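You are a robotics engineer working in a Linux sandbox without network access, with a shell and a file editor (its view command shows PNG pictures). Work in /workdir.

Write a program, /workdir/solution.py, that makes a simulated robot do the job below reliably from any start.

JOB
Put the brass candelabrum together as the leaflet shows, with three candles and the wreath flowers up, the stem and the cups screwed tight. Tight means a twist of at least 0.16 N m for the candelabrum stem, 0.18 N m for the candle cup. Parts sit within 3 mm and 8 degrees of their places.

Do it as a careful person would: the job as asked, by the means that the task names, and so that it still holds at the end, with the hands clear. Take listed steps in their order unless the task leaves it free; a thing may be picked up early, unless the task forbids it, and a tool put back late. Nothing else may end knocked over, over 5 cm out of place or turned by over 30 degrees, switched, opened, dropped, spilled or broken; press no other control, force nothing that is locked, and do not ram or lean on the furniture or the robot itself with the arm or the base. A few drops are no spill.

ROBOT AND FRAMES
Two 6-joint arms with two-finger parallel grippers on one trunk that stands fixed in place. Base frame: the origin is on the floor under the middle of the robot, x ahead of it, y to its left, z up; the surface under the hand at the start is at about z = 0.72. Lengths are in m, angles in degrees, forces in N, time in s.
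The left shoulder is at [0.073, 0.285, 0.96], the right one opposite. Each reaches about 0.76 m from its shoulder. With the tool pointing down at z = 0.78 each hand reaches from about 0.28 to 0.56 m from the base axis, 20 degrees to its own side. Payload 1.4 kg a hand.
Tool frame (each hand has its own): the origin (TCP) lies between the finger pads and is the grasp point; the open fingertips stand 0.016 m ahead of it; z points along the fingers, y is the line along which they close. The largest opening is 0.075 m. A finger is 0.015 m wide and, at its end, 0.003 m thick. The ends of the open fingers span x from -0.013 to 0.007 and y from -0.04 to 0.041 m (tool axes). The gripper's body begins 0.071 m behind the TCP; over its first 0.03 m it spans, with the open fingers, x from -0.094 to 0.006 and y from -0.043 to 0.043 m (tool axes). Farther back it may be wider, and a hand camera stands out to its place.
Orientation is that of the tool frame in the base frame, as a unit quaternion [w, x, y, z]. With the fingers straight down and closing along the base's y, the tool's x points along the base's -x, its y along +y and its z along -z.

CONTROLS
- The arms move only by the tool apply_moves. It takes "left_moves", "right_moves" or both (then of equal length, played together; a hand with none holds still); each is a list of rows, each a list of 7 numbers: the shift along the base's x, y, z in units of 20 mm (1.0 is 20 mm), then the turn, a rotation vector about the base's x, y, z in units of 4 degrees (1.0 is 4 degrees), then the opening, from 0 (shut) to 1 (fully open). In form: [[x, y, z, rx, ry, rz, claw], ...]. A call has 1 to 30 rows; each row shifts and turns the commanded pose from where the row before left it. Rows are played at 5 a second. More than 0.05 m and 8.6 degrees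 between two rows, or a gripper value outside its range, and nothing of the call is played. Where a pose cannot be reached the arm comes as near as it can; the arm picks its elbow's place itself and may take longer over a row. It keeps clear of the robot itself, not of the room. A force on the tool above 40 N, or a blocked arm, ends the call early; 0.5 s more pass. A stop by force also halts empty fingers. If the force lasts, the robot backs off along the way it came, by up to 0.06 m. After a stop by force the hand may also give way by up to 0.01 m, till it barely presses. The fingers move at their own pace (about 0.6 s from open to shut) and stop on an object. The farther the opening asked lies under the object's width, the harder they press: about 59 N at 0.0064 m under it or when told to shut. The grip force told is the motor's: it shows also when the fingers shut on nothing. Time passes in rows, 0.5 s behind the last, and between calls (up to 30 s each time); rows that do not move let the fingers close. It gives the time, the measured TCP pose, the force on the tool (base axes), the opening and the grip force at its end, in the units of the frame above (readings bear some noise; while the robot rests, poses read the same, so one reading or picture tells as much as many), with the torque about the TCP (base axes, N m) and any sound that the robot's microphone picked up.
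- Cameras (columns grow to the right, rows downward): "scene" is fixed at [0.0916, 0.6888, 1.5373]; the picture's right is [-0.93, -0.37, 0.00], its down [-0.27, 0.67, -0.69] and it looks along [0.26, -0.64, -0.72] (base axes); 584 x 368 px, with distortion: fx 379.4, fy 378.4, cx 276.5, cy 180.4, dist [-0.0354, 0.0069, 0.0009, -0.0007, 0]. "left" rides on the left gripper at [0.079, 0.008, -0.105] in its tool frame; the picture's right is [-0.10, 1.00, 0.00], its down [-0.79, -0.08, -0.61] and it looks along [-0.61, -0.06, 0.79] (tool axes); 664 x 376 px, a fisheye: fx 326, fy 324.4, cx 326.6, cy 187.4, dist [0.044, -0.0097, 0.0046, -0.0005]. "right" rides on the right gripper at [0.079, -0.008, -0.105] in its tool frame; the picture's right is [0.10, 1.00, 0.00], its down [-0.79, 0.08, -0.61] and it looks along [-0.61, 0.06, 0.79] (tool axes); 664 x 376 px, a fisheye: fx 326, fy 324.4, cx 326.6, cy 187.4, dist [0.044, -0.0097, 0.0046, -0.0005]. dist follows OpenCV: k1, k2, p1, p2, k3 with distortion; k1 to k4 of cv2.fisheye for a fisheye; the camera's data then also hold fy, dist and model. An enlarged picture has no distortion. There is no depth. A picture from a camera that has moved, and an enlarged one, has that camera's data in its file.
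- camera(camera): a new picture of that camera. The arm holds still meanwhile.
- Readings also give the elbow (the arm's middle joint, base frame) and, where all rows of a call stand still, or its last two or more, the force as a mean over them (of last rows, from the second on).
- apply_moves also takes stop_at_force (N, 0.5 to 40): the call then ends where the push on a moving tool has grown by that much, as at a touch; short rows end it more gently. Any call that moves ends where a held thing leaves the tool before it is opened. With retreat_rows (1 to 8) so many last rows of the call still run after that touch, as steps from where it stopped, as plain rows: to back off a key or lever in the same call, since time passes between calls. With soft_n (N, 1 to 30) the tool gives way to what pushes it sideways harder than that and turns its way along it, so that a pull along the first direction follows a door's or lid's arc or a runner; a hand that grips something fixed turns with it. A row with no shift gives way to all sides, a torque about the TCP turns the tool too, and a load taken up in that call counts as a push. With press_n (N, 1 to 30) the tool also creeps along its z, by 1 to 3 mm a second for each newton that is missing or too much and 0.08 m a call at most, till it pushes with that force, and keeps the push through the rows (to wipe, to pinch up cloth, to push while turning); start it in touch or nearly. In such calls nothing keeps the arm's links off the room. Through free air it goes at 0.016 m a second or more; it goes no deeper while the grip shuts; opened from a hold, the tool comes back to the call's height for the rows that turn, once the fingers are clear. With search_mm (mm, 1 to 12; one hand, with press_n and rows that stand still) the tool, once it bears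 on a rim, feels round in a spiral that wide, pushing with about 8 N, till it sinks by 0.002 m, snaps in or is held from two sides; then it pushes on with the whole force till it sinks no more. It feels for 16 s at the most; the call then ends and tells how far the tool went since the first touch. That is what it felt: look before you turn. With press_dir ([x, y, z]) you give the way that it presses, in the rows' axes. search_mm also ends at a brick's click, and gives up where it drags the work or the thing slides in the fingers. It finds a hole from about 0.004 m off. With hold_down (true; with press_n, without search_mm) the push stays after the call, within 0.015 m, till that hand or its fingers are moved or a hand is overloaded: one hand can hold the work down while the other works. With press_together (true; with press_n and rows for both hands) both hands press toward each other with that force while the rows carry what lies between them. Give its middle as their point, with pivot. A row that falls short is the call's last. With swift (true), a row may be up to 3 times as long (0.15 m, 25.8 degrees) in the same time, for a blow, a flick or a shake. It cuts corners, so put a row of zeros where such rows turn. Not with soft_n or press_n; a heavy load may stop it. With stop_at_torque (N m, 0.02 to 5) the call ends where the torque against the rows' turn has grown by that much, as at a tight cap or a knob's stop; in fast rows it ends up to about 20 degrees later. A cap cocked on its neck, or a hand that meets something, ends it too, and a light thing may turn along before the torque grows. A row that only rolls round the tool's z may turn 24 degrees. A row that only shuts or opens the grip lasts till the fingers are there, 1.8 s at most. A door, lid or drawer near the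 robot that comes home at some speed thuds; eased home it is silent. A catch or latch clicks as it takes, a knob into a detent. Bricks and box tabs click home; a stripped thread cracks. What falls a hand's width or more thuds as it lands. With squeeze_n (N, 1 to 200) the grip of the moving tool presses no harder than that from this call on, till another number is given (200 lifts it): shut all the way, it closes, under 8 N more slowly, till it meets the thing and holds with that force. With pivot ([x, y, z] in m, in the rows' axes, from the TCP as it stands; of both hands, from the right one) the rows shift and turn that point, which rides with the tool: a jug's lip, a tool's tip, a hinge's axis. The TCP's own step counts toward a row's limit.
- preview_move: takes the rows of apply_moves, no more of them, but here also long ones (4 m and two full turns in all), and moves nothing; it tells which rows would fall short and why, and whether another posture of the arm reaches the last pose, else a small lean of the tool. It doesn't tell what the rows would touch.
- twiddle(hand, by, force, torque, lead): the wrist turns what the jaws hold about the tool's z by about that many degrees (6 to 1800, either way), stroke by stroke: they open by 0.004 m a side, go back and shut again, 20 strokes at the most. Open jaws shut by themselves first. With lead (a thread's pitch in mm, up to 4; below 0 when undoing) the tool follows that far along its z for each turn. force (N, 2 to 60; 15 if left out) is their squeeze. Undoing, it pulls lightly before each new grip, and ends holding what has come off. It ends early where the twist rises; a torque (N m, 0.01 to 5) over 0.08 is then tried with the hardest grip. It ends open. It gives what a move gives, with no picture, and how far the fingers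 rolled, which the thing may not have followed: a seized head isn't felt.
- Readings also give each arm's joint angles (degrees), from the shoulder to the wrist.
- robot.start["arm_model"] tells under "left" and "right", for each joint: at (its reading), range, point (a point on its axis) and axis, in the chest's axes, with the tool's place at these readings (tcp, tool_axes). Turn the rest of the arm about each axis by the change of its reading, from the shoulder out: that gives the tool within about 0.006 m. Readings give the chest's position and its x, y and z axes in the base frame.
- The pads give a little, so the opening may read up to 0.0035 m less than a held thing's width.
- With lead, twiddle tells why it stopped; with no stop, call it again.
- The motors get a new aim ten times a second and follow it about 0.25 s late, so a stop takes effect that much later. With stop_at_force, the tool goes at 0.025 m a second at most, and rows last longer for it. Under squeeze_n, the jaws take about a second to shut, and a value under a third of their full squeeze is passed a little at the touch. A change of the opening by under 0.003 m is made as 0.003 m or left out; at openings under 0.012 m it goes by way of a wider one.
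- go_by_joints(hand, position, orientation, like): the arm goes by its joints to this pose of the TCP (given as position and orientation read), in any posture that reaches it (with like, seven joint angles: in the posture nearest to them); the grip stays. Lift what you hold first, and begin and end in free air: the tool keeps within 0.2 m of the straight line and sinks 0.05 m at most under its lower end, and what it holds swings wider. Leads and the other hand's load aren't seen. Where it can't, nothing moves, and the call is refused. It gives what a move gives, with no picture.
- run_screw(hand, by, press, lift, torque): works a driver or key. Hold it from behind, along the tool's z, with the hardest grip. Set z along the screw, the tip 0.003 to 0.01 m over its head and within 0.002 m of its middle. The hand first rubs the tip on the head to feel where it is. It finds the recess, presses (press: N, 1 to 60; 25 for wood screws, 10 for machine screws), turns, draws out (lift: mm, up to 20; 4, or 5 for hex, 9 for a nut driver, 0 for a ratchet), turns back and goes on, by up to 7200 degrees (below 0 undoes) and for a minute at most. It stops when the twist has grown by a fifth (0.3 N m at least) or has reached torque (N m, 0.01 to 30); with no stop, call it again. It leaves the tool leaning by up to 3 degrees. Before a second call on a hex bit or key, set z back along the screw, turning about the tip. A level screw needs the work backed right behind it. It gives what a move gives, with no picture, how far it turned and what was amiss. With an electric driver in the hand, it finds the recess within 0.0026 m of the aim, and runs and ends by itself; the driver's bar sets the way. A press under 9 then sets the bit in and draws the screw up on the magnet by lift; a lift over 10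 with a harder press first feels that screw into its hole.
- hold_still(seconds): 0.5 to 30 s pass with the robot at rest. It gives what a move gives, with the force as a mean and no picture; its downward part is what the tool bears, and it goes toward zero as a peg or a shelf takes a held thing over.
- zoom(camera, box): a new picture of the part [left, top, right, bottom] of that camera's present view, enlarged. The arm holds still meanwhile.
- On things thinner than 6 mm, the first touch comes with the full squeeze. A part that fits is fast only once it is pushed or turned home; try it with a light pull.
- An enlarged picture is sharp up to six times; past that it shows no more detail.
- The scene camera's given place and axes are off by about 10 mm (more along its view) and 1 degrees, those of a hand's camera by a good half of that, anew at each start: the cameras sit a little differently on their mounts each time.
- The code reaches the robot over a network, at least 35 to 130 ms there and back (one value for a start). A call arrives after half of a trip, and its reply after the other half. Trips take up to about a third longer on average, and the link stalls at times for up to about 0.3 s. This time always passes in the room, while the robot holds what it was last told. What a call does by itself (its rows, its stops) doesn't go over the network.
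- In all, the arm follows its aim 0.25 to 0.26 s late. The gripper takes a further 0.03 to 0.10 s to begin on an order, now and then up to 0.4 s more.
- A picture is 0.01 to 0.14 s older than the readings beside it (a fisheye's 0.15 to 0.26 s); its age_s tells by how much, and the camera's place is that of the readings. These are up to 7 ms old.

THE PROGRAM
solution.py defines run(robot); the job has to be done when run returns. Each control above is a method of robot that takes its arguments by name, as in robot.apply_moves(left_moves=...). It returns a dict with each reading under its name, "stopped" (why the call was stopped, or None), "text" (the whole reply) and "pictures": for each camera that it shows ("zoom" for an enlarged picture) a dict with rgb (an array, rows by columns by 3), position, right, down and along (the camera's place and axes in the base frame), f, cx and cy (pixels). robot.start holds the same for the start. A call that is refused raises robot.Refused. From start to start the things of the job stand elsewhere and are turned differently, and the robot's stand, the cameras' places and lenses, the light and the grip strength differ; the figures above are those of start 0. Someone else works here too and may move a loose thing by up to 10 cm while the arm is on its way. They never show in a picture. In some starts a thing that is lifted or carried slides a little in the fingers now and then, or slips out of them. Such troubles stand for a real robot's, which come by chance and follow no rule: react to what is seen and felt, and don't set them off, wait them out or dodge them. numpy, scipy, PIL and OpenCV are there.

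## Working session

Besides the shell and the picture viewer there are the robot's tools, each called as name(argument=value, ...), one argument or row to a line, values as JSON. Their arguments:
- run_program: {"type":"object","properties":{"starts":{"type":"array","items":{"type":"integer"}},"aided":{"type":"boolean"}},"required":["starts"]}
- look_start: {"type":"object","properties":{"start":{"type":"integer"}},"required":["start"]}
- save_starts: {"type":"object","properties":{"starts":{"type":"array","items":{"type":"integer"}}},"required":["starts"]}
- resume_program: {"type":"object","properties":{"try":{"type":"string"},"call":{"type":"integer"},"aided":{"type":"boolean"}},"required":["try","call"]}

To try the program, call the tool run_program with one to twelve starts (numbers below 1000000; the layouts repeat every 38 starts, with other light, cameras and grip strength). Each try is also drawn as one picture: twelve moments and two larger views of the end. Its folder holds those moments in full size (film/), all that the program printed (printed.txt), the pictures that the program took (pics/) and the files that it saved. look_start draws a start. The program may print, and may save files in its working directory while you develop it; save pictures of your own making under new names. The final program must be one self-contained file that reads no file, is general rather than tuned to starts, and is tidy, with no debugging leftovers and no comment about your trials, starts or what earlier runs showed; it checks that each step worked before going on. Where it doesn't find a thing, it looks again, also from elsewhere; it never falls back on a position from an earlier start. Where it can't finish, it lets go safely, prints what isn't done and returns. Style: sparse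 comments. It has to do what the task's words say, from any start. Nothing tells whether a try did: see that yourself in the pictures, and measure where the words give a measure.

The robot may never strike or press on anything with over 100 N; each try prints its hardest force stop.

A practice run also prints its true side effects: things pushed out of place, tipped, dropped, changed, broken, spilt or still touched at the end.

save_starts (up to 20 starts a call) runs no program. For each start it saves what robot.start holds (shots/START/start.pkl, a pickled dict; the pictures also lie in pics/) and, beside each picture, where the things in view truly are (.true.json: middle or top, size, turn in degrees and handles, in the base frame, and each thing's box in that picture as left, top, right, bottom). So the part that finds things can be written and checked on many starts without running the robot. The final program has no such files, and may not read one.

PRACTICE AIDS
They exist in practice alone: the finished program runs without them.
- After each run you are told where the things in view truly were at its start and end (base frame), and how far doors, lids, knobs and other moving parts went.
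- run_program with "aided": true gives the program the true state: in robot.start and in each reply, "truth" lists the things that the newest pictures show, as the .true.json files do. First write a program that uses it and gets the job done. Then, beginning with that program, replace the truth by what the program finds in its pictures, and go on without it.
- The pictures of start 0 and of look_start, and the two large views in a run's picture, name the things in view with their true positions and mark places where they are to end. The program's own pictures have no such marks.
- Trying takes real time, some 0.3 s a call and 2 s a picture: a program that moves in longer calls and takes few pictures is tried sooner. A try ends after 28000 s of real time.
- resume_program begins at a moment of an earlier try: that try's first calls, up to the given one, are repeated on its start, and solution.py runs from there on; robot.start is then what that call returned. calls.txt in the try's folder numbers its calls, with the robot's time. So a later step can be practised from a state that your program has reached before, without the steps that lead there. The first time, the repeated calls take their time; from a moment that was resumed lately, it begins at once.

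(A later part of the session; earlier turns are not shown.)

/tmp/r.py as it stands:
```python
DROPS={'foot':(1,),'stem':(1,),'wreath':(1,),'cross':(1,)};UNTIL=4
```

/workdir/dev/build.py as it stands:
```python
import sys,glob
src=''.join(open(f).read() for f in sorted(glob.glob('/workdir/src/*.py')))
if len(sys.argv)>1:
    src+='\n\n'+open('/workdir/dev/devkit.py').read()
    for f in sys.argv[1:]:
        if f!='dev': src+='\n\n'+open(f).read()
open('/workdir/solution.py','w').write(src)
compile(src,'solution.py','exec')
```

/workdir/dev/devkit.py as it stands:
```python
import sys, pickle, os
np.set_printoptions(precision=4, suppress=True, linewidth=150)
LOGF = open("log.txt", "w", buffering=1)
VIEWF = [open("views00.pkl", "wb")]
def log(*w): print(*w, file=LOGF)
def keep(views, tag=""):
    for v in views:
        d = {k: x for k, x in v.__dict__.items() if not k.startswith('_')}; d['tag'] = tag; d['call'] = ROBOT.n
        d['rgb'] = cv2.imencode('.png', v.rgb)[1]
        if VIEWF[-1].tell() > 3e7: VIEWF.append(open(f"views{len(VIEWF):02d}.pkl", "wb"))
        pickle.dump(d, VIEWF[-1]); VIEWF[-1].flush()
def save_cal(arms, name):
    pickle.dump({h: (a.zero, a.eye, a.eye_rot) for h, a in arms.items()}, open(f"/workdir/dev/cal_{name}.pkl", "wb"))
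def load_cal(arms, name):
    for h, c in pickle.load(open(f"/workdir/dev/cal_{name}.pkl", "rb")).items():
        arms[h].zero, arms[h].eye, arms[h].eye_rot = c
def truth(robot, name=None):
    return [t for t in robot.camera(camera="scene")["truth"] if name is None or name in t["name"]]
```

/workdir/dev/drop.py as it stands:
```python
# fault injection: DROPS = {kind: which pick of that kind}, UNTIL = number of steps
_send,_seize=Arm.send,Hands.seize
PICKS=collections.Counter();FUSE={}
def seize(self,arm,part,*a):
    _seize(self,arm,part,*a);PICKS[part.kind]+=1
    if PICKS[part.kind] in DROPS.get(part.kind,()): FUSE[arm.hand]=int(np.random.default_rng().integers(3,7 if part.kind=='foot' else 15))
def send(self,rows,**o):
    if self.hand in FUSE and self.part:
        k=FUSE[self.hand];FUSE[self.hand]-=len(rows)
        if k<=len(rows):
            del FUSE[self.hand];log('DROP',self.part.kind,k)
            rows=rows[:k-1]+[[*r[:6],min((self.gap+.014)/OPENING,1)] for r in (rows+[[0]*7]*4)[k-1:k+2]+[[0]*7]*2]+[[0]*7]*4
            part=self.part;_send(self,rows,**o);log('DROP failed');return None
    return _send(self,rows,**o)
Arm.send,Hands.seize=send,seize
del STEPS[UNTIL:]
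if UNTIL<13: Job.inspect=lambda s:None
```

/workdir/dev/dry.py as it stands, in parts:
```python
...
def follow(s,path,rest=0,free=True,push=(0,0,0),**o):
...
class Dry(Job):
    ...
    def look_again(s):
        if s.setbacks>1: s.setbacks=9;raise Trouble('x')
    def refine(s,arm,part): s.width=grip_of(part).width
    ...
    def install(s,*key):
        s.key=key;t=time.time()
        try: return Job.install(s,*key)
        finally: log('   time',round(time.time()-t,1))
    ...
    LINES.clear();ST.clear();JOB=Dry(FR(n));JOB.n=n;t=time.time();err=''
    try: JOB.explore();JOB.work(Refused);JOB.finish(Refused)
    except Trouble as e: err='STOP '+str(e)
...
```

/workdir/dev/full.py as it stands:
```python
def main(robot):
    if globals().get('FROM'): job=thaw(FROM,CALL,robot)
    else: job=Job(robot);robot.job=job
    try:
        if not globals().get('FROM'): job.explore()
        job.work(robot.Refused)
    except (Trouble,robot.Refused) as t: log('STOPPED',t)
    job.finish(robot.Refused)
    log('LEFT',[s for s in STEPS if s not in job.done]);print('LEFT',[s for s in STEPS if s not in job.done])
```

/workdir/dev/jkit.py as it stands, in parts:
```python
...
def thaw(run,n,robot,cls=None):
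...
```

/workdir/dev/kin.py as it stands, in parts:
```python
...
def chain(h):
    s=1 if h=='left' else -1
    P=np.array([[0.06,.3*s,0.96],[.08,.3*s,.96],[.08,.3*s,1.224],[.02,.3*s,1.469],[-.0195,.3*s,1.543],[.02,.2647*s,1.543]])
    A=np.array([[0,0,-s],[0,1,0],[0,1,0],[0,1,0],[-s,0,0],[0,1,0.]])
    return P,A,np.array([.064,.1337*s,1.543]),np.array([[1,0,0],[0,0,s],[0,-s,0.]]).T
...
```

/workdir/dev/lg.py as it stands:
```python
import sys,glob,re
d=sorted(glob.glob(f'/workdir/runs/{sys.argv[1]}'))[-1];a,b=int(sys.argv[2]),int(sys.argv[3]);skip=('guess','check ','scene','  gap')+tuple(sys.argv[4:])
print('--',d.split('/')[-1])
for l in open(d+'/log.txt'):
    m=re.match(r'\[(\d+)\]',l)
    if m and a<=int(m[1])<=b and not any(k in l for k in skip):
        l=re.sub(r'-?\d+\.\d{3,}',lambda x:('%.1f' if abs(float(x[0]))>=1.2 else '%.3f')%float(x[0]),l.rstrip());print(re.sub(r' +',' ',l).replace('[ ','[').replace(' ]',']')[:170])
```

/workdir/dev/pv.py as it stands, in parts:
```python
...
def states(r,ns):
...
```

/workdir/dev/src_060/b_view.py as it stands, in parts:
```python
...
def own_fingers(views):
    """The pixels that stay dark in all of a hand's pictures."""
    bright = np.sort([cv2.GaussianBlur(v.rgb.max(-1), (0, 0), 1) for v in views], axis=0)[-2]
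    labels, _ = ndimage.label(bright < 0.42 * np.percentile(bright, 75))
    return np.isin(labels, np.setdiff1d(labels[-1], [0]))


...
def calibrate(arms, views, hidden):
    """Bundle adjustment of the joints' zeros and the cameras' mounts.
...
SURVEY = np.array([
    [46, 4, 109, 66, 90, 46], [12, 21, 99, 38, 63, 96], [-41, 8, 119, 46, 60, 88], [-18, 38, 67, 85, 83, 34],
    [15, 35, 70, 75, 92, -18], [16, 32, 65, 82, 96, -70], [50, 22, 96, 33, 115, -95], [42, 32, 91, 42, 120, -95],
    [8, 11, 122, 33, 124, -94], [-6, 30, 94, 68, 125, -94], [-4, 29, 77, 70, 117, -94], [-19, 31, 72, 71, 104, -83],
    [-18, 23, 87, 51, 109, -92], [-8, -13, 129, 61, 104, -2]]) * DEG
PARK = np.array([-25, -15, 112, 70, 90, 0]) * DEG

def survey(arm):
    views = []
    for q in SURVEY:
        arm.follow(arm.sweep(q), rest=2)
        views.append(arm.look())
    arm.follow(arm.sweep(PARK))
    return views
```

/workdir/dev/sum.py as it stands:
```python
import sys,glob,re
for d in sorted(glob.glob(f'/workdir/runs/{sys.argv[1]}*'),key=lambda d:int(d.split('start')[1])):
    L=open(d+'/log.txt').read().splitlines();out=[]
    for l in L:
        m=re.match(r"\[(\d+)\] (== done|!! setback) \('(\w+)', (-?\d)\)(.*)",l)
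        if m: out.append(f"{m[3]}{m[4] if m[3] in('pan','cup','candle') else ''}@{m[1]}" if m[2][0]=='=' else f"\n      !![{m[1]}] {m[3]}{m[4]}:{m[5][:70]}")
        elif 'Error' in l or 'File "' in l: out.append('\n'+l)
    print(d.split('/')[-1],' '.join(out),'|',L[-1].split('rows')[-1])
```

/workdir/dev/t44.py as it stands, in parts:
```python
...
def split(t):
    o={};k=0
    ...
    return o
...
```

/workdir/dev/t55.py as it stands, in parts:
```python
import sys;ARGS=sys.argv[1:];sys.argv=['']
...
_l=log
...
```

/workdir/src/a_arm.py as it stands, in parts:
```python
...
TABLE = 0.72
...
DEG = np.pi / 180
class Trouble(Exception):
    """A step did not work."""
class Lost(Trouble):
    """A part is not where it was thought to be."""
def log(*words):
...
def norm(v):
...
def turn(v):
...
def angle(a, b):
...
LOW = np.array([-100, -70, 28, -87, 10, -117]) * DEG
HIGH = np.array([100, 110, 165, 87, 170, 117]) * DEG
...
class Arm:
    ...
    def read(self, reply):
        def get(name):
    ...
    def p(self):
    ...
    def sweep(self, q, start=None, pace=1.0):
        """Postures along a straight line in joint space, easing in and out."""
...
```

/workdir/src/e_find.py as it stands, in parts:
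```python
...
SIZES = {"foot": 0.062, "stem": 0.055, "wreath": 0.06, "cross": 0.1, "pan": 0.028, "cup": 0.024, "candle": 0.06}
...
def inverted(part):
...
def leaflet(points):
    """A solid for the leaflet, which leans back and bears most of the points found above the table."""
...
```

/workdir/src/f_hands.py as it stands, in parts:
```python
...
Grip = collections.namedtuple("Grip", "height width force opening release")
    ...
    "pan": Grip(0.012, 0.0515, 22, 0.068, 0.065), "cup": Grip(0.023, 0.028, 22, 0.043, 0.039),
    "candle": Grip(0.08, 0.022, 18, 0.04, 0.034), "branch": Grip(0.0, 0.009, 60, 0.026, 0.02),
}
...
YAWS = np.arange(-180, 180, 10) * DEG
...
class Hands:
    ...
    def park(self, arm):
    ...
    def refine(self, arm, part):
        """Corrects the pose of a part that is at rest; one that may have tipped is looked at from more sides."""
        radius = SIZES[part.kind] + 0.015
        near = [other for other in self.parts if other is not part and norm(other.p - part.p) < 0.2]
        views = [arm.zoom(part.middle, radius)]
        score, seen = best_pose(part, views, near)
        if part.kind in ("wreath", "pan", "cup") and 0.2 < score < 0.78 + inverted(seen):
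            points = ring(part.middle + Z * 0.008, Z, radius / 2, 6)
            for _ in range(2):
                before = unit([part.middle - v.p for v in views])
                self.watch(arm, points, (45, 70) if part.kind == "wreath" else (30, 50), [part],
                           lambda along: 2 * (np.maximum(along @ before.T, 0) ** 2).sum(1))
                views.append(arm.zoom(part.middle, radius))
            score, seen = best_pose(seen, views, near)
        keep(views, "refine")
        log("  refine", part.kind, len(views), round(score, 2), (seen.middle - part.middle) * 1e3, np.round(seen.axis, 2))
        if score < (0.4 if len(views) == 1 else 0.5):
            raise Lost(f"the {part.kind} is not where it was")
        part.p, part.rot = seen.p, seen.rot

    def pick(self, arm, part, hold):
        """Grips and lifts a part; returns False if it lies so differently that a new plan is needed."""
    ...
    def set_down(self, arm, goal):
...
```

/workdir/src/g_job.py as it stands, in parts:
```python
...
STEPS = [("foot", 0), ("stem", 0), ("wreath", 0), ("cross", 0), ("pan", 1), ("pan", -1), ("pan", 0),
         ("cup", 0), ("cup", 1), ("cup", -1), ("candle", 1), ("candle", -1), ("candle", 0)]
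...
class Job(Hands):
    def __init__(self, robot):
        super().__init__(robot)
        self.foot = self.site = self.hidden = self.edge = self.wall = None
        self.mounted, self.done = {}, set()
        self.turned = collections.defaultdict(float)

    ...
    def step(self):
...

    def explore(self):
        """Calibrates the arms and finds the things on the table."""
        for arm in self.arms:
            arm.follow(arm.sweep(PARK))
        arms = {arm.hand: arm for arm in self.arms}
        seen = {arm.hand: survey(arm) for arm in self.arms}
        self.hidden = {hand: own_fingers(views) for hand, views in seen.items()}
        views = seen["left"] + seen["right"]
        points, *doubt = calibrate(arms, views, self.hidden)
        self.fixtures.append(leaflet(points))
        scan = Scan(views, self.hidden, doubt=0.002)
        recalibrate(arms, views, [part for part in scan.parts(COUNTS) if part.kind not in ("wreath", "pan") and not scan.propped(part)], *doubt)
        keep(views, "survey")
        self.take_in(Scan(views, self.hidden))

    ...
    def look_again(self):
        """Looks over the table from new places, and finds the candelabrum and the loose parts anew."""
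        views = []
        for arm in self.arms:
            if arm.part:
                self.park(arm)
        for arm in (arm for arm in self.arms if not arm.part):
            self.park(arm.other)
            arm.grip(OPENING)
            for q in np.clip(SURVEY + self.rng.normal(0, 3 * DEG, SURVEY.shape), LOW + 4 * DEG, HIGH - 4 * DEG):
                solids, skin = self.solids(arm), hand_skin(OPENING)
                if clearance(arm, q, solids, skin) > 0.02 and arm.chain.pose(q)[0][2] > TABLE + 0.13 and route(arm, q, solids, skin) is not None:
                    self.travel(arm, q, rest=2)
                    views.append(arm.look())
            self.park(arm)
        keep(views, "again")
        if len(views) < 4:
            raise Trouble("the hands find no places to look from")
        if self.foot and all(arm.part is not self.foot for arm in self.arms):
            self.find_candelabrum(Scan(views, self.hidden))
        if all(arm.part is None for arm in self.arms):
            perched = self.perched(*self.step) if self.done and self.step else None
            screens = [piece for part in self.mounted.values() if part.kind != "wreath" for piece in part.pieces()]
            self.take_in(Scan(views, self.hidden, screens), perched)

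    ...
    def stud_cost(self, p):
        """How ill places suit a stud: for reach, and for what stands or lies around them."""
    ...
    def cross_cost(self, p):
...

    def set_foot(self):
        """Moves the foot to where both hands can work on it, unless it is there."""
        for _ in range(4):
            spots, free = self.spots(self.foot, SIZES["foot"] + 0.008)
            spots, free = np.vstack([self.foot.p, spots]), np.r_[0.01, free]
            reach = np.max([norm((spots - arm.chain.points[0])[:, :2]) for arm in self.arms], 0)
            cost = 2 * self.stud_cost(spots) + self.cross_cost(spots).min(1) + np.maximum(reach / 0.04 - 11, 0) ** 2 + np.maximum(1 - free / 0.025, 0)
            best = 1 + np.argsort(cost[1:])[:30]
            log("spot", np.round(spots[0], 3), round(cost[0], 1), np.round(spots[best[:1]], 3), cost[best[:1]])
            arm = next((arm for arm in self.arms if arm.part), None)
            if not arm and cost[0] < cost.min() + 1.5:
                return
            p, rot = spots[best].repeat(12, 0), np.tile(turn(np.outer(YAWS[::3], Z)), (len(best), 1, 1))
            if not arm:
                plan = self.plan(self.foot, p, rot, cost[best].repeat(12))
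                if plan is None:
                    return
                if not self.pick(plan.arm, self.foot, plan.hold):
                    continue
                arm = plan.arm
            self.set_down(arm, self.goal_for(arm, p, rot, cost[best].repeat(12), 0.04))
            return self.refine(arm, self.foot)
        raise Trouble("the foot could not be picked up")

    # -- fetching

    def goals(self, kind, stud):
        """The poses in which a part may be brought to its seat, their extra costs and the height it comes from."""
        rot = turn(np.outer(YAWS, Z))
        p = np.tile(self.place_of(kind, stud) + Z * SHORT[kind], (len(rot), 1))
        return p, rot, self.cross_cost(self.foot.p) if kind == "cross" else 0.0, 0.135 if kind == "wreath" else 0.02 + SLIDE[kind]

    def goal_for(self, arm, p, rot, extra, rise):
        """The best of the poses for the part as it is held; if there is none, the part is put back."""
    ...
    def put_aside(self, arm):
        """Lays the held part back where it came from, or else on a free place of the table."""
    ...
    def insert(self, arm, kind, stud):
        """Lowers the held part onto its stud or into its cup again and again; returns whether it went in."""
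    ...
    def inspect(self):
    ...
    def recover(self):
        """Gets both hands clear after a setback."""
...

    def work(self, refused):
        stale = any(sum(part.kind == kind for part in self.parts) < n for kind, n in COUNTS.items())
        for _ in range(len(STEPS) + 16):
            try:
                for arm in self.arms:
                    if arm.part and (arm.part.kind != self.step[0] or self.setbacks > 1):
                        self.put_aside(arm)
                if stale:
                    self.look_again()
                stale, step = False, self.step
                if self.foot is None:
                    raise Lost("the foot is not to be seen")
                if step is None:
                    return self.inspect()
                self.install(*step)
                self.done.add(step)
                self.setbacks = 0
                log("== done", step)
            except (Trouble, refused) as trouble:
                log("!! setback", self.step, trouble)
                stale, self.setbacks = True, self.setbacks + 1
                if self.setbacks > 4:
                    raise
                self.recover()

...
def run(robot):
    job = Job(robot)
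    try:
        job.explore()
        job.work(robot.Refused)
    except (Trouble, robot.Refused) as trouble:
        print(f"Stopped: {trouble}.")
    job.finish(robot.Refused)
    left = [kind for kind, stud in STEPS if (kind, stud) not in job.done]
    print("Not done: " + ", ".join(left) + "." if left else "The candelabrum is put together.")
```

```bash
cd /workdir && python3 dev/lg.py 062_start17 250 330 check guess watch | cut -c1-220 | head -20; python3 - <<'EOF'
import sys;sys.argv=['']
__name__='x';exec(open('dev/pv.py').read())
import re
for d in sorted(glob.glob('runs/06[012]_*')):
    r=d.split('/')[-1];L=open(d+'/log.txt').read()
    m=re.search(r"\[(\d+)\] == done \('foot'",L)
    if m:
        n=int(m[1]);j=states(r,[n])[n];print(r,round(j.foot.p[2],4),round(angle(j.foot.axis,Z)/DEG,2),end=' | ')
EOF
```

```text
-- 062_start17
[254] poses [0.27] [(array([0., -0., 1.]), np.float64(0.744))]
[254] refine foot 1 0.27 [-1.6 -0.293 6.4] [0. -0. 1.]
[254] !! setback ('foot', 0) the foot is not where it was
[317] candelabrum 0.6 [-5.5 -2.4 6.9]
[319] poses [0.51] [(array([0., 0., -1.]), np.float64(0.728))]
[324] poses [0.55 1.] [(array([-0.02, -0.01, -1.]), np.float64(0.730)), (array([0.01, 0. , 1.]), np.float64(0.725))]
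[324] refine pan 3 1.0 [-2.7 -2.1 -0.246] [0.01 0. 1.]
[324] spot [0.359 -0.069 0.727] 1.9 [[0.362 -0.07 0.72]] [2.2]
[324] == done ('foot', 0)
[324] room cup [0.443 -0.159 0.734] [0.481 -0.407 0.735]
[327] poses [0.95] [(array([-0.74, -0.67, -0.]), np.float64(0.734))]
[327] refine cup 1 0.95 [1.9 1.6 -0.225] [-0.74 -0.67 -0.]
[328] pick cup right [1.095 1.142 -1.5] tilt 90.0 [-0.023 -0. 0.001]
060_start0 0.7204 0.35 | 060_start1 0.7216 0.35 | 060_start28 0.72 0.28 | 060_start5 0.7218 0.41 | 060_start6 0.723 0.43 | 060_start7 0.722 0.82 | 061_start12 0.7201 0.11 | 061_start14 0.7222 0.55 | 061_start15 0.7211 0.36 | 061_start16 0.7209 0.27 | 061_start9 0.7213 0.31 | 062_start13 0.7213 0.33 | 062_start17 0.7269 1.83 | 062_start18 0.7223 0.44 | 062_start19 0.7209 0.25 | 062_start20 0.721 0.27 | 062_start21 0.7206 0.19 | 
```

```bash
cd /workdir && python3 - <<'EOF'
import sys;sys.path.insert(0,'dev');from ed import *
sub('f_hands','Grip(0.0, 0.009, 60, 0.026, 0.02)','Grip(0.0, 0.009, 60, 0.021, 0.019)')
sub('f_hands','''        if part.kind in ("wreath", "pan", "cup") and 0.2 < score < 0.78 + inverted(seen):''','''        if 0.2 < score < (0.78 + inverted(seen) if part.kind in ("wreath", "pan", "cup") else 0.4):''')
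sub('f_hands','''        if score < (0.4 if len(views) == 1 else 0.5):''','''        if score < (0.4 if len(views) == 1 or part.kind == "cross" else 0.5):''')
cut('g_job','    def set_foot(self):','    # -- fetching','''    def set_foot(self):
        """Moves the foot to where it stands level and both hands can work on it, unless it is there."""
        foot, moved = self.foot, False
        for _ in range(6):
            arm = next((arm for arm in self.arms if arm.part), None)
            uneven = not arm and (foot.p[2] > TABLE + 0.0045 or angle(foot.axis, Z) > 1.4 * DEG)
            spots, free = self.spots(None if uneven else foot, SIZES["foot"] + 0.008)
            spots, free = np.vstack([foot.p, spots]), np.r_[0.01, free]
            reach = np.max([norm((spots - hand.chain.points[0])[:, :2]) for hand in self.arms], 0)
            cost = 2 * self.stud_cost(spots) + self.cross_cost(spots).min(1)
            cost += np.maximum(reach / 0.04 - 11, 0) ** 2 + np.maximum(1 - free / 0.025, 0)
            best = 1 + np.argsort(cost[1:])[:30]
            log("spot", uneven, np.round(spots[0], 3), round(cost[0], 1), np.round(spots[best[:1]], 3), cost[best[:1]])
            if not arm and not uneven and (moved or cost[0] < cost.min() + 1.5):
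                return
            goals = spots[best].repeat(12, 0), np.tile(turn(np.outer(YAWS[::3], Z)), (len(best), 1, 1)), cost[best].repeat(12), 0.04
            if not arm:
                plan = self.plan(foot, *goals)
                if plan is None:
                    return
                if not self.pick(plan.arm, foot, plan.hold):
                    continue
                arm = plan.arm
            self.set_down(arm, self.goal_for(arm, *goals))
            self.refine(arm, foot)
            moved = True
            if uneven:
                raise Lost("something lay under the foot")
        raise Trouble("the foot could not be picked up")

''')
sub('b_view','''def survey(arm):
    views = []
    for q in SURVEY:
''','''def survey(arm, postures):
    views = []
    for q in postures:
''')
cut('g_job','    def explore(self):','        self.fixtures.append(leaflet','''    def outlooks(self, scatter):
        return np.clip(SURVEY + self.rng.normal(0, scatter, SURVEY.shape), LOW + 2 * DEG, HIGH - 2 * DEG)

    def explore(self):
        """Calibrates the arms and finds the things on the table."""
        for arm in self.arms:
            arm.follow(arm.sweep(PARK))
        arms = {arm.hand: arm for arm in self.arms}
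        seen = {arm.hand: survey(arm, self.outlooks(min(self.setbacks, 1) * DEG)) for arm in self.arms}
        self.hidden = {hand: own_fingers(views) for hand, views in seen.items()}
        views = seen["left"] + seen["right"]
        points, *doubt = calibrate(arms, views, self.hidden)
''')
sub('g_job','''        self.fixtures.append(leaflet(points))
''','''        self.fixtures = [leaflet(points)]
''')
sub('g_job','''            for q in np.clip(SURVEY + self.rng.normal(0, 3 * DEG, SURVEY.shape), LOW + 4 * DEG, HIGH - 4 * DEG):''','''            for q in self.outlooks(3 * DEG):''')
cut('g_job','    def work(self, refused):','    left = [kind for','''    def advance(self):
        """Does the next step; returns whether the candelabrum is finished and checked."""
        if self.edge is None:
            self.explore()
            self.stale = len(self.parts) < len(STEPS)
        for arm in self.arms:
            if arm.part and (arm.part.kind != self.step[0] or self.setbacks > 1):
                self.put_aside(arm)
        if self.stale:
            self.look_again()
        self.stale, step = False, self.step
        if self.foot is None:
            raise Lost("the foot is not to be seen")
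        if step is None:
            self.inspect()
            return True
        self.install(*step)
        self.done.add(step)
        log("== done", step)
        return False

    def work(self):
        """Goes through the steps; after a setback the hands get clear and look anew."""
        for _ in range(len(STEPS) + 20):
            try:
                if self.setbacks:
                    self.recover()
                if self.advance():
                    return
                self.setbacks = 0
            except Exception as trouble:
                log("!! setback", self.step, trouble)
                self.stale, self.setbacks = True, self.setbacks + 1
                if self.setbacks > 4:
                    raise Trouble(trouble) from trouble
        raise Trouble("there were too many setbacks")

    def finish(self):
        """Puts back what is still held and takes the hands clear."""
        with contextlib.suppress(Exception):
            self.recover()
        for arm in self.arms:
            with contextlib.suppress(Exception):
                if arm.part:
                    self.put_aside(arm)
            with contextlib.suppress(Exception):
                self.park(arm)


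def run(robot):
    job = Job(robot)
    try:
        job.work()
    except Trouble as trouble:
        print(f"Stopped: {trouble}.")
    job.finish()
''')
sub('g_job','''        self.mounted, self.done = {}, set()
''','''        self.mounted, self.done, self.stale = {}, set(), False
''')
open('dev/full.py','w').write('''_advance=Job.advance
def advance(self):
    import traceback
    try: return _advance(self)
    except Trouble: raise
    except Exception: log(''.join(traceback.format_exc().splitlines(True)[-7:]));raise
Job.advance=advance
def main(robot):
    if globals().get('FROM'): job=thaw(FROM,CALL,robot);job.stale=globals().get('STALE',False)
    else: job=Job(robot);robot.job=job
    try: job.work()
    except Trouble as t: log('STOPPED',t)
    job.finish()
    log('LEFT',[s for s in STEPS if s not in job.done]);print('LEFT',[s for s in STEPS if s not in job.done])
''')
EOF
cat dev/dry.py | head -70; cat dev/dryall.sh
```

```text
import sys;ARGS=sys.argv[1:]
exec(open('/workdir/dev/lib.py').read());exec(open('/workdir/dev/ykit.py').read())
import time,traceback;sys.path.insert(0,'/workdir/dev');import lay
LINES=[]
def log(*w): LINES.append(' '.join(map(str,w)))
class Refused(Exception): pass
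class FR:
    Refused=Refused
    def __init__(s,n): s.start=pickle.load(open(f'/workdir/shots/{n}/start.pkl','rb'))
ST=collections.Counter()
def follow(s,path,rest=0,free=True,push=(0,0,0),**o):
    path=np.atleast_2d(path);ST['rows']+=len(path)+rest+3;ST['calls']+=1
    if np.minimum(path-LOW,HIGH-path).min()<-2*DEG: log('LIMIT',np.round(path[-1]/DEG))
    stop=None
    if 'stop_at_torque' in o:
        if o['stop_at_torque']>.2 or JOB.turned[JOB.key]>950*DEG: path=path[:1];stop='torque'
    s.motor=path[-1].copy();s.slack=np.zeros(6)
    if s.part: s.part.place(s.hold,*s.pose)
    return stop
def grip(s,opening,force=None):
    s.opening=float(np.clip(opening,0,OPENING));ST['rows']+=6;ST['calls']+=1
    s.gap=s.opening or JOB.width
Arm.follow=follow;Arm.grip=grip;Arm.wait=lambda s,rows=2:ST.update(rows=rows+3,calls=1);Arm.zoom=lambda *a:None
class Dry(Job):
    def explore(s):
        T=lay.truth(s.n);s.parts,_=from_truth(T)
        for a in s.arms: a.follow(PARK)
        names={t['name']:t for t in T};s.foot=next(p for p in s.parts if p.kind=='foot')
        for p in s.parts:
            if p.axis[2]<.5: p.p[2]=TABLE+.0145
            if p.kind=='cross': s.fixtures+=[box([*p.p[:2],.726],[.07,.04,.006],p.rot),drum(p.at(-.06),p.at(.016),.012)]
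        for k,h in(('candle block',.026),('drip pan board',.008)):
            if k in names:
                t=names[k];s.fixtures.append(box([*t['centre'][:2],TABLE+h/2],[t['size'][0]/2,t['size'][1]/2,h/2],turn(Z*t['yaw']*DEG)))
                if h<.01: s.fixtures+=[box(np.array(t['centre'])+k*.085*heading(np.array(t['yaw']*DEG)),[.006,.006,.013]) for k in(-1,0,1)]
            else: log('no',k)
        if 'drip pan board' in names:
            b=names['drip pan board'];bc=np.array(b['centre']);bx=heading(np.array(b['yaw']*DEG))
            for t in T:
                if t['name']=='drip pan' and t['tilt']>2:
                    p=min(s.parts,key=lambda p:norm(p.middle-t['centre']));d=np.array(t['centre'])-bc;d[2]=0;near=bx*np.clip(d@bx,-.085,.085);out=unit(d-near)
                    p.rot=turn(np.cross(Z,out)*t['tilt']*DEG);p.p=np.array(t['centre'])-p.axis*.0055
        places=np.array([p.middle for p in s.parts])
        sh=np.round((names['drip pan board']['centre'][0]-.31)/.05)*.05 if 'drip pan board' in names else np.ceil((places[:,0].max()-.545)/.05)*.05
        s.edge=.167+max(sh,0);s.wall=s.edge+.385
        s.fixtures+=surroundings([s.edge]*2,s.parts)+[box((s.edge+.405+.075,.3,.85),(.007,.25,.165),turn(Y*30*DEG))]
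        log('have',collections.Counter(p.kind for p in s.parts),s.edge,s.wall)
        for k,n in COUNTS.items():
            m=n-sum(p.kind==k for p in s.parts)
            for st in [st for st in STEPS if st[0]==k][::-1][:m]: s.done.add(st)
    def look_again(s):
        if s.setbacks>1: s.setbacks=9;raise Trouble('x')
    def refine(s,arm,part): s.width=grip_of(part).width
    def check_hold(s,arm): pass
    def measure(s,arm,part,stud,views=None,doubt=1):
        if arm.part is not part: part.p=s.place_of(part.kind,stud);part.rot=swing(part.axis,Z)@part.rot
        return np.eye(3)*1e-8
    def screw(s,kind,stud): s.width=KNOBS[kind][1];return Job.screw(s,kind,stud)
    def install(s,*key):
        s.key=key;t=time.time()
        try: return Job.install(s,*key)
        finally: log('   time',round(time.time()-t,1))
def plan_pic(job,title=''):
    im=np.full(GRID.shape[:2]+(3,),255,np.uint8)
    for h,col in((.003,(200,200,255)),(.02,(120,120,255)),(.08,(255,0,0))):
        m=distance(GRID+Z*h,job.fixtures+job.clutter)<0;im[m&~ndimage.binary_erosion(m)]=col
    for p in job.parts:
        m=footprint(p.pieces());im[m&~ndimage.binary_erosion(m)]=(0,0,0) if p in job.mounted.values() else (0,160,0)
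        if p.kind=='cup' and lies(p): im[footprint(p.pieces()[-1:])]=(255,0,255)
    im[int((job.edge-.11)/CELL)]=0
export OMP_NUM_THREADS=1 OPENBLAS_NUM_THREADS=1; cd /workdir
(python3 dev/dry.py q $(seq 0 2 37) > /tmp/d0.txt & python3 dev/dry.py q $(seq 1 2 37) > /tmp/d1.txt; wait); sort -n /tmp/d0.txt /tmp/d1.txt | tr -d "'{}" | cut -c1-260
```

```bash
cd /workdir && python3 - <<'EOF'
import sys;sys.path.insert(0,'dev');from ed import *
sub('g_job','''            moved = True
            if uneven:
                raise Lost("something lay under the foot")
''','''            moved, self.stale = True, self.stale or uneven
''')
EOF
grep -n "work(\|explore()\|finish(" dev/dry.py; sed -i 's/\.work(Refused)/.work()/; s/\.finish(Refused)/.finish()/' dev/dry.py; time bash dev/dryall.sh | cut -c1-110
```

```text
75:    try: JOB.explore();JOB.work(Refused);JOB.finish(Refused)
Still running in the background as job /tmp/bash_jobs.1000/e7ca0abc280c (pid 6705).
```

```bash
cat /tmp/bash_jobs.1000/e7ca0abc280c/stdout | cut -c1-90
```

```text
75:    try: JOB.explore();JOB.work(Refused);JOB.finish(Refused)
0 done 13 49 s rows: 5348, calls: 425 moved [ 0.43 -0.04] restage [cup] room [pan, cup] wa
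1 done 13 49 s rows: 5377, calls: 426 moved [ 0.34 -0.03] restage [stem, cup] room [pan] w
2 done 13 45 s rows: 5291, calls: 412  [ 0.33 -0.06] restage [cup] room [pan, cup] watch 1
3 done 13 19 s rows: 5152, calls: 400 moved [0.38 0.02] restage [] room [pan] watch 15 [] 
4 done 13 39 s rows: 5077, calls: 410 moved [0.35 0.  ] restage [] room [pan, cup] watch 1
5 done 13 80 s rows: 5645, calls: 437 moved [ 0.39 -0.02] restage [stem, cup, cup] room [c
6 done 13 48 s rows: 5222, calls: 423 moved [0.45 0.03] restage [stem] room [pan, cup] wat
7 done 13 31 s rows: 5415, calls: 425 moved [ 0.35 -0.07] restage [cup] room [pan, pan] wa
8 done 13 44 s rows: 5120, calls: 400  [ 0.33 -0.02] restage [stem] room [cup] watch 15 []
9 done 13 48 s rows: 5281, calls: 412 moved [ 0.36 -0.02] restage [cup] room [cup] watch 1
10 done 13 29 s rows: 5397, calls: 425 moved [ 0.35 -0.05] restage [cup] room [pan, pan] w
11 done 13 28 s rows: 5193, calls: 414 moved [0.37 0.  ] restage [] room [pan, pan] watch 
12 done 13 51 s rows: 5396, calls: 422  [ 0.38 -0.03] restage [stem, cup] room [pan, cup] 
13 done 13 40 s rows: 5270, calls: 436 moved [0.43 0.  ] restage [stem] room [pan, pan, cu
14 done 13 46 s rows: 5497, calls: 450 moved [0.37 0.  ] restage [cup] room [pan, pan, cup
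15 done 13 31 s rows: 5269, calls: 424 moved [0.36 0.04] restage [stem, cup] room [pan] wa
16 done 13 40 s rows: 5349, calls: 434 moved [0.33 0.06] restage [cup] room [pan, cup, cup
17 done 13 34 s rows: 5350, calls: 425 moved [ 0.38 -0.06] restage [] room [pan, cup, cup]
18 done 13 56 s rows: 5255, calls: 423 moved [ 0.33 -0.08] restage [cup, cup] room [cup] w
19 done 13 31 s rows: 5229, calls: 411 moved [ 0.32 -0.1 ] restage [cup] room [cup] watch 
20 done 13 63 s rows: 5410, calls: 437 moved [ 0.34 -0.03] restage [cup, cup] room [pan, c
21 done 13 54 s rows: 5511, calls: 450 moved [0.44 0.09] restage [stem] room [pan, cup, cu
22 done 13 36 s rows: 5176, calls: 424 moved [0.34 0.08] restage [cup] room [pan, cup] wat
23 done 13 51 s rows: 5162, calls: 412 moved [ 0.35 -0.03] restage [cup, cup] room [] watc
24 done 13 24 s rows: 5224, calls: 411 moved [0.32 0.06] restage [cup] room [pan] watch 15
25 done 13 23 s rows: 5087, calls: 400 moved [ 0.35 -0.03] restage [cup] room [] watch 15 
26 done 13 32 s rows: 5221, calls: 411 moved [ 0.33 -0.05] restage [cup] room [cup] watch 
27 done 13 29 s rows: 5342, calls: 424 moved [0.36 0.05] restage [] room [pan, pan, cup] w
28 done 13 26 s rows: 5129, calls: 399 moved [ 0.47 -0.06] restage [] room [cup] watch 15 
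29 done 13 49 s rows: 5136, calls: 424 moved [0.36 0.01] restage [cup, cup] room [cup] wat
30 done 13 45 s rows: 5268, calls: 425 moved [ 0.35 -0.01] restage [] room [pan, cup, cup]
31 done 13 28 s rows: 5155, calls: 411 moved [0.33 0.04] restage [cup] room [pan] watch 15
32 done 13 47 s rows: 5213, calls: 411  [ 0.37 -0.05] restage [stem, cup] room [cup] watch
33 done 13 28 s rows: 4997, calls: 386  [ 0.36 -0.02] restage [cup] room [] watch 15 [] 
34 done 13 31 s rows: 5098, calls: 399  [0.33 0.08] restage [cup] room [cup] watch 15 [] 
35 done 13 38 s rows: 5300, calls: 424 moved [ 0.32 -0.05] restage [cup] room [pan, cup] w
36 done 13 24 s rows: 5060, calls: 401 moved [0.35 0.09] restage [] room [cup] watch 15 []
37 done 13 39 s rows: 5312, calls: 436 moved [0.41 0.03] restage [cup] room [pan, pan, cup
```

```bash
cd /workdir && sed -i "s/7 if part.kind=='foot' else 15/7 if part.kind=='foot' else 20/" dev/drop.py && echo "DROPS={'pan':(3,),'cup':(3,),'candle':(1,3)};UNTIL=13" > /tmp/r.py && python3 dev/build.py dev/jkit.py dev/full.py /tmp/r.py dev/drop.py && rm -rf dev/src_063 && cp -r src dev/src_063
```

```text
(no output)
```

run_program(
  starts=[2,3,4,8,10,11],
  aided=true,
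)

```text
start 2: the program ran to its end; ended at 1860 s after 886 calls; force stops 0; side effects: candle cup0 on the floor; picture: runs/063_start2/film.png
truly, at the start (base frame, m): candelabrum foot middle [0.332, -0.065, 0.738], turned 34.0 degrees; box wreath middle [0.286, 0.179, 0.73], turned 93.0 degrees; cross arm middle [0.398, 0.378, 0.771], turned 0.0 degrees; drip pan middle [0.483, -0.061, 0.726], turned 171.0 degrees; table candle middle [0.475, -0.253, 0.783], turned -88.0 degrees; drip pan middle [0.21, -0.381, 0.726], turned 106.0 degrees; table candle middle [0.477, -0.328, 0.783], turned -88.0 degrees; drip pan middle [0.301, -0.34, 0.734], turned -81.0 degrees; table candle middle [0.479, -0.403, 0.783], turned -88.0 degrees; candelabrum stem middle [0.426, 0.233, 0.734], turned 156.0 degrees; candle cup middle [0.363, -0.449, 0.734], turned -59.0 degrees; candle cup middle [0.377, -0.268, 0.734], turned 133.0 degrees; candle cup middle [0.485, -0.171, 0.734], turned -96.0 degrees; drip pan board middle [0.31, -0.295, 0.731], turned -90.0 degrees; candle block middle [0.477, -0.328, 0.733], turned -88.0 degrees; branch stand middle [0.398, 0.378, 0.759], turned -90.0 degrees
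truly, at the end (base frame, m): candelabrum foot middle [0.332, -0.066, 0.738], turned 33.0 degrees; box wreath middle [0.334, -0.066, 0.736], turned 112.0 degrees; cross arm middle [0.332, -0.065, 0.806], turned -94.0 degrees; drip pan middle [0.327, -0.152, 0.819], turned 119.0 degrees; table candle middle [0.475, -0.253, 0.783], turned -88.0 degrees; drip pan middle [0.332, -0.066, 0.843], turned 75.0 degrees; table candle middle [0.477, -0.328, 0.783], turned -88.0 degrees; drip pan middle [0.337, 0.023, 0.819], turned 14.0 degrees; table candle middle [0.479, -0.403, 0.783], turned -88.0 degrees; candelabrum stem middle [0.332, -0.066, 0.796], turned 41.0 degrees; candle cup middle [0.326, -0.153, 0.834], turned -116.0 degrees; candle cup middle [0.332, -0.066, 0.858], turned 48.0 degrees; grooved post middle [0.32, 0.52, 0.784], turned 0.0 degrees; grooved post middle [0.32, 0.58, 0.784], turned 90.0 degrees; drip pan board middle [0.31, -0.295, 0.731], turned -90.0 degrees; branch stand middle [0.395, 0.377, 0.759], turned -90.0 degrees
LEFT [('cup', -1), ('candle', 1), ('candle', -1), ('candle', 0)]

start 3: the program ran to its end; ended at 2712 s after 1277 calls; force stops 0; side effects: none; picture: runs/063_start3/film.png
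truly, at the start (base frame, m): candelabrum foot middle [0.461, -0.03, 0.738], turned 102.0 degrees; box wreath middle [0.381, 0.2, 0.73], turned 115.0 degrees; cross arm middle [0.406, 0.358, 0.771], turned 1.0 degrees; drip pan middle [0.275, -0.039, 0.726], turned -60.0 degrees; table candle middle [0.535, -0.236, 0.783], turned -88.0 degrees; drip pan middle [0.404, -0.334, 0.726], turned 104.0 degrees; table candle middle [0.537, -0.311, 0.783], turned -88.0 degrees; drip pan middle [0.567, -0.471, 0.726], turned 43.0 degrees; table candle middle [0.539, -0.386, 0.783], turned -88.0 degrees; candelabrum stem middle [0.581, 0.016, 0.734], turned -74.0 degrees; candle cup middle [0.42, -0.152, 0.734], turned -18.0 degrees; candle cup middle [0.428, -0.467, 0.734], turned -113.0 degrees; candle cup middle [0.306, -0.152, 0.734], turned -158.0 degrees; drip pan board middle [0.359, -0.303, 0.731], turned -124.0 degrees; candle block middle [0.537, -0.311, 0.733], turned -88.0 degrees; branch stand middle [0.406, 0.358, 0.759], turned -89.0 degrees
truly, at the end (base frame, m): candelabrum foot middle [0.383, 0.015, 0.738], turned 102.0 degrees; box wreath middle [0.383, 0.015, 0.736], turned 109.0 degrees; cross arm middle [0.383, 0.014, 0.806], turned -65.0 degrees; drip pan middle [0.346, 0.094, 0.819], turned -54.0 degrees; table candle middle [0.346, 0.094, 0.888], turned -31.0 degrees; drip pan middle [0.42, -0.066, 0.819], turned 149.0 degrees; table candle middle [0.644, -0.276, 0.734], turned -85.0 degrees; drip pan middle [0.383, 0.015, 0.843], turned 94.0 degrees; table candle middle [0.42, -0.066, 0.887], turned -48.0 degrees; candelabrum stem middle [0.383, 0.015, 0.796], turned -69.0 degrees; candle cup middle [0.346, 0.094, 0.834], turned -120.0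 degrees; candle cup middle [0.42, -0.066, 0.834], turned -127.0 degrees; candle cup middle [0.383, 0.015, 0.858], turned -161.0 degrees; grooved post middle [0.37, 0.52, 0.784], turned 0.0 degrees; branch stand middle [0.405, 0.359, 0.759], turned -89.0 degrees; drip pan board middle [0.359, -0.303, 0.731], turned -124.0 degrees
LEFT [('candle', 0)]

start 4: the program ran to its end; ended at 2078 s after 945 calls; force stops 0; side effects: candle cup2 on the floor; picture: runs/063_start4/film.png
truly, at the start (base frame, m): candelabrum foot middle [0.446, 0.209, 0.738], turned -5.0 degrees; box wreath middle [0.27, 0.301, 0.73], turned -139.0 degrees; cross arm middle [0.363, 0.497, 0.771], turned -8.0 degrees; drip pan middle [0.278, -0.124, 0.731], turned 62.0 degrees; table candle middle [0.473, -0.021, 0.783], turned -92.0 degrees; drip pan middle [0.404, -0.362, 0.726], turned 140.0 degrees; table candle middle [0.47, -0.096, 0.783], turned -92.0 degrees; drip pan middle [0.29, -0.349, 0.726], turned 112.0 degrees; table candle middle [0.468, -0.171, 0.783], turned -92.0 degrees; candelabrum stem middle [0.303, 0.134, 0.734], turned -140.0 degrees; candle cup middle [0.389, -0.242, 0.734], turned -175.0 degrees; candle cup middle [0.251, 0.022, 0.734], turned 42.0 degrees; candle cup middle [0.24, -0.28, 0.734], turned 166.0 degrees; drip pan board middle [0.31, -0.195, 0.731], turned -90.0 degrees; candle block middle [0.47, -0.096, 0.733], turned -92.0 degrees; candelabrum leaflet middle [0.659, 0.312, 0.853], turned -89.0 degrees
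truly, at the end (base frame, m): candelabrum foot middle [0.348, 0.006, 0.738], turned -4.0 degrees; box wreath middle [0.349, 0.008, 0.736], turned -130.0 degrees; cross arm middle [0.348, 0.006, 0.806], turned -89.0 degrees; drip pan middle [0.348, 0.006, 0.843], turned 176.0 degrees; table candle middle [0.473, -0.021, 0.783], turned -92.0 degrees; drip pan middle [0.348, 0.094, 0.819], turned 121.0 degrees; table candle middle [0.47, -0.096, 0.783], turned -92.0 degrees; drip pan middle [0.349, -0.082, 0.819], turned -143.0 degrees; table candle middle [0.468, -0.171, 0.783], turned -92.0 degrees; candelabrum stem middle [0.348, 0.006, 0.796], turned 108.0 degrees; candle cup middle [0.347, 0.094, 0.834], turned -149.0 degrees; candle cup middle [0.348, 0.006, 0.858], turned 95.0 degrees; candle cup middle [0.127, -0.505, 0.015], turned -18.0 degrees; fork middle [0.146, -0.551, 0.766], turned 0.0 degrees; branch stand middle [0.361, 0.497, 0.759], turned -98.0 degrees; grooved post middle [0.32, 0.62, 0.784], turned 0.0 degrees
LEFT [('cup', -1), ('candle', 1), ('candle', -1), ('candle', 0)]

start 8: the program ran to its end; ended at 2916 s after 1266 calls; force stops 0; side effects: none; picture: runs/063_start8/film.png
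truly, at the start (base frame, m): candelabrum foot middle [0.33, -0.024, 0.738], turned -77.0 degrees; box wreath middle [0.344, 0.234, 0.73], turned 128.0 degrees; cross arm middle [0.462, 0.414, 0.771], turned 10.0 degrees; drip pan middle [0.284, -0.148, 0.726], turned 169.0 degrees; table candle middle [0.495, -0.18, 0.783], turned -87.0 degrees; drip pan middle [0.411, -0.271, 0.728], turned 8.0 degrees; table candle middle [0.499, -0.255, 0.783], turned -87.0 degrees; drip pan middle [0.456, -0.413, 0.726], turned -121.0 degrees; table candle middle [0.503, -0.33, 0.783], turned -87.0 degrees; candelabrum stem middle [0.504, 0.297, 0.734], turned -44.0 degrees; candle cup middle [0.445, 0.06, 0.734], turned -81.0 degrees; candle cup middle [0.511, -0.075, 0.734], turned -119.0 degrees; candle cup middle [0.448, -0.009, 0.734], turned -172.0 degrees; drip pan board middle [0.365, -0.261, 0.731], turned -91.0 degrees; candle block middle [0.499, -0.255, 0.733], turned -87.0 degrees; branch stand middle [0.462, 0.414, 0.759], turned -80.0 degrees
truly, at the end (base frame, m): candelabrum foot middle [0.33, -0.023, 0.738], turned -76.0 degrees; box wreath middle [0.331, -0.024, 0.736], turned 138.0 degrees; cross arm middle [0.33, -0.023, 0.806], turned -79.0 degrees; drip pan middle [0.314, 0.064, 0.819], turned -60.0 degrees; table candle middle [0.346, -0.109, 0.888], turned -77.0 degrees; drip pan middle [0.329, -0.023, 0.843], turned 70.0 degrees; table candle middle [0.33, -0.023, 0.911], turned 157.0 degrees; drip pan middle [0.346, -0.109, 0.819], turned -93.0 degrees; table candle middle [0.314, 0.063, 0.888], turned -15.0 degrees; candelabrum stem middle [0.33, -0.023, 0.796], turned -61.0 degrees; candle cup middle [0.33, -0.023, 0.858], turned 33.0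 degrees; candle cup middle [0.314, 0.064, 0.834], turned -97.0 degrees; candle cup middle [0.346, -0.109, 0.834], turned -97.0 degrees; grooved post middle [0.37, 0.57, 0.784], turned 0.0 degrees; fork middle [0.195, -0.601, 0.766], turned 0.0 degrees; drip pan board middle [0.36, -0.261, 0.731], turned -90.0 degrees
LEFT []

start 10: the program ran to its end; ended at 2154 s after 1008 calls; force stops 0; side effects: none; picture: runs/063_start10/film.png
truly, at the start (base frame, m): candelabrum foot middle [0.497, 0.104, 0.738], turned 2.0 degrees; box wreath middle [0.421, 0.286, 0.73], turned 126.0 degrees; cross arm middle [0.543, 0.47, 0.771], turned 32.0 degrees; drip pan middle [0.445, -0.104, 0.731], turned 133.0 degrees; table candle middle [0.546, -0.05, 0.783], turned -68.0 degrees; drip pan middle [0.371, 0.059, 0.726], turned 18.0 degrees; table candle middle [0.574, -0.12, 0.783], turned -68.0 degrees; drip pan middle [0.446, -0.339, 0.726], turned 116.0 degrees; table candle middle [0.602, -0.189, 0.783], turned -68.0 degrees; candelabrum stem middle [0.573, 0.308, 0.734], turned 93.0 degrees; candle cup middle [0.642, 0.067, 0.734], turned 92.0 degrees; candle cup middle [0.475, -0.2, 0.734], turned -100.0 degrees; candle cup middle [0.338, -0.28, 0.734], turned 58.0 degrees; fork middle [0.246, -0.551, 0.766], turned 0.0 degrees; soup plate middle [0.288, -0.748, 0.784], turned -109.0 degrees; glass charger plate middle [0.29, -0.75, 0.77], turned -50.0 degrees
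truly, at the end (base frame, m): candelabrum foot middle [0.349, 0.163, 0.738], turned -59.0 degrees; box wreath middle [0.351, 0.163, 0.736], turned 105.0 degrees; cross arm middle [0.349, 0.164, 0.806], turned -51.0 degrees; drip pan middle [0.294, 0.231, 0.819], turned -157.0 degrees; table candle middle [0.405, 0.096, 0.888], turned -50.0 degrees; drip pan middle [0.405, 0.096, 0.819], turned -12.0 degrees; table candle middle [0.349, 0.164, 0.911], turned 125.0 degrees; drip pan middle [0.349, 0.163, 0.843], turned 180.0 degrees; table candle middle [0.293, 0.232, 0.887], turned 115.0 degrees; candelabrum stem middle [0.349, 0.163, 0.796], turned 111.0 degrees; candle cup middle [0.293, 0.232, 0.834], turned -10.0 degrees; candle cup middle [0.349, 0.163, 0.858], turned -141.0 degrees; candle cup middle [0.405, 0.096, 0.834], turned -169.0 degrees; fork middle [0.246, -0.551, 0.766], turned 0.0 degrees; grooved post middle [0.42, 0.62, 0.784], turned 0.0 degrees; drip pan board middle [0.41, -0.195, 0.731], turned -90.0 degrees
LEFT []

start 11: the program ran to its end; ended at 2769 s after 1357 calls; force stops 0; side effects: none; picture: runs/063_start11/film.png
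truly, at the start (base frame, m): candelabrum foot middle [0.495, 0.08, 0.738], turned 15.0 degrees; box wreath middle [0.501, 0.314, 0.73], turned 69.0 degrees; cross arm middle [0.362, 0.486, 0.771], turned -14.0 degrees; drip pan middle [0.267, 0.027, 0.726], turned 92.0 degrees; table candle middle [0.556, -0.092, 0.783], turned -103.0 degrees; drip pan middle [0.346, 0.098, 0.726], turned -98.0 degrees; table candle middle [0.539, -0.165, 0.783], turned -103.0 degrees; drip pan middle [0.432, -0.342, 0.726], turned 2.0 degrees; table candle middle [0.522, -0.239, 0.783], turned -103.0 degrees; candelabrum stem middle [0.292, 0.284, 0.734], turned 52.0 degrees; candle cup middle [0.433, -0.152, 0.734], turned -22.0 degrees; candle cup middle [0.287, -0.199, 0.734], turned -121.0 degrees; candle cup middle [0.35, -0.352, 0.734], turned -174.0 degrees; drip pan board middle [0.36, -0.195, 0.731], turned -90.0 degrees; candle block middle [0.539, -0.165, 0.733], turned -103.0 degrees; rattle leaflet middle [0.721, -0.16, 0.853], turned 90.0 degrees
truly, at the end (base frame, m): candelabrum foot middle [0.444, 0.116, 0.738], turned 14.0 degrees; box wreath middle [0.444, 0.116, 0.736], turned 54.0 degrees; cross arm middle [0.444, 0.116, 0.806], turned -109.0 degrees; drip pan middle [0.416, 0.033, 0.819], turned -9.0 degrees; table candle middle [0.473, 0.199, 0.888], turned -114.0 degrees; drip pan middle [0.473, 0.199, 0.819], turned -104.0 degrees; table candle middle [0.415, 0.032, 0.888], turned -84.0 degrees; drip pan middle [0.444, 0.115, 0.843], turned 62.0 degrees; table candle middle [0.444, 0.116, 0.912], turned -57.0 degrees; candelabrum stem middle [0.444, 0.116, 0.796], turned 164.0 degrees; candle cup middle [0.416, 0.033, 0.834], turned 32.0 degrees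; candle cup middle [0.473, 0.199, 0.834], turned -174.0 degrees; candle cup middle [0.444, 0.116, 0.858], turned -139.0 degrees; fork middle [0.196, -0.551, 0.766], turned 0.0 degrees; branch stand middle [0.361, 0.487, 0.759], turned -103.0 degrees; grooved post middle [0.37, 0.62, 0.784], turned 0.0 degrees
LEFT []
```

```bash
cd /workdir; python3 dev/sum.py 063; grep -h DROP runs/063_start2/log.txt runs/063_start4/log.txt
```

```text
063_start2 foot@68 stem@171 wreath@210 cross@240 pan1@275 
      !![284] pan-1: the pan slipped out pan-1@380 pan0@421 cup0@494 
      !![501] cup1: the cup slipped out cup1@639 
      !![639] cup-1: no loose cup is to be seen 
      !![702] cup-1: no loose cup is to be seen 
      !![760] cup-1: no loose cup is to be seen 
      !![822] cup-1: no loose cup is to be seen 
      !![884] cup-1: no loose cup is to be seen |  6027 compute 266
063_start3 foot@84 stem@223 wreath@246 cross@278 pan1@304 
      !![313] pan-1: the pan slipped out pan-1@425 pan0@452 cup0@530 
      !![539] cup1: the cup slipped out cup1@682 cup-1@774 
      !![785] candle1: the candle slipped out candle1@874 
      !![884] candle-1: the candle slipped out 
      !![960] candle-1: the candle is not to be seen at its place candle-1@1051 
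      !![1051] candle0: neither hand can bring a candle to its place 
      !![1113] candle0: neither hand can bring a candle to its place 
      !![1163] candle0: neither hand can bring a candle to its place 
      !![1217] candle0: neither hand can bring a candle to its place 
      !![1275] candle0: neither hand can bring a candle to its place |  8607 compute 350
063_start4 foot@94 
      !![115] stem0: the pan slipped out stem@273 wreath@296 cross@326 pan1@353 
      !![362] pan-1: the pan slipped out pan-1@454 pan0@486 cup0@549 
      !![559] cup1: the cup slipped out cup1@683 
      !![700] cup-1: the cup slipped out 
      !![765] cup-1: no loose cup is to be seen 
      !![827] cup-1: no loose cup is to be seen 
      !![885] cup-1: no loose cup is to be seen 
      !![943] cup-1: no loose cup is to be seen |  6603 compute 281
063_start8 foot@74 stem@178 wreath@203 cross@230 pan1@256 pan-1@283 
      !![293] pan0: the pan slipped out pan0@388 cup0@466 
      !![487] cup1: the cup slipped out cup1@641 
      !![655] cup-1: the cup can't be passed from hand to hand 
      !![696] cup-1: the cup can't be brought to its place as it is held 
      !![781] cup-1: the cup can't be passed from hand to hand 
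      !![874] cup-1: the cup slipped out cup-1@1003 
      !![1013] candle1: the candle slipped out candle1@1102 
      !![1112] candle-1: the candle slipped out candle-1@1199 candle0@1247 |  9041 compute 333
063_start10 foot@90 stem@196 wreath@218 cross@243 pan1@271 
      !![280] pan-1: the pan slipped out pan-1@384 pan0@412 cup0@511 cup1@587 
      !![595] cup-1: the cup slipped out cup-1@736 
      !![746] candle1: the candle slipped out candle1@844 
      !![855] candle-1: the candle slipped out candle-1@945 candle0@986 |  7033 compute 243
063_start11 foot@104 stem@263 wreath@287 cross@318 pan1@425 
      !![434] pan-1: the pan slipped out pan-1@590 pan0@621 cup0@697 cup1@769 
      !![777] cup-1: the cup slipped out 
      !![863] cup-1: the right hand cannot reach [0.409 0.012 0.841] 
      !![957] cup-1: the cup slipped out cup-1@1096 
      !![1106] candle1: the candle slipped out candle1@1197 
      !![1209] candle-1: the candle slipped out candle-1@1303 candle0@1343 |  8867 compute 374
[283] DROP pan 5
[500] DROP cup 5
[361] DROP pan 1
[558] DROP cup 7
```

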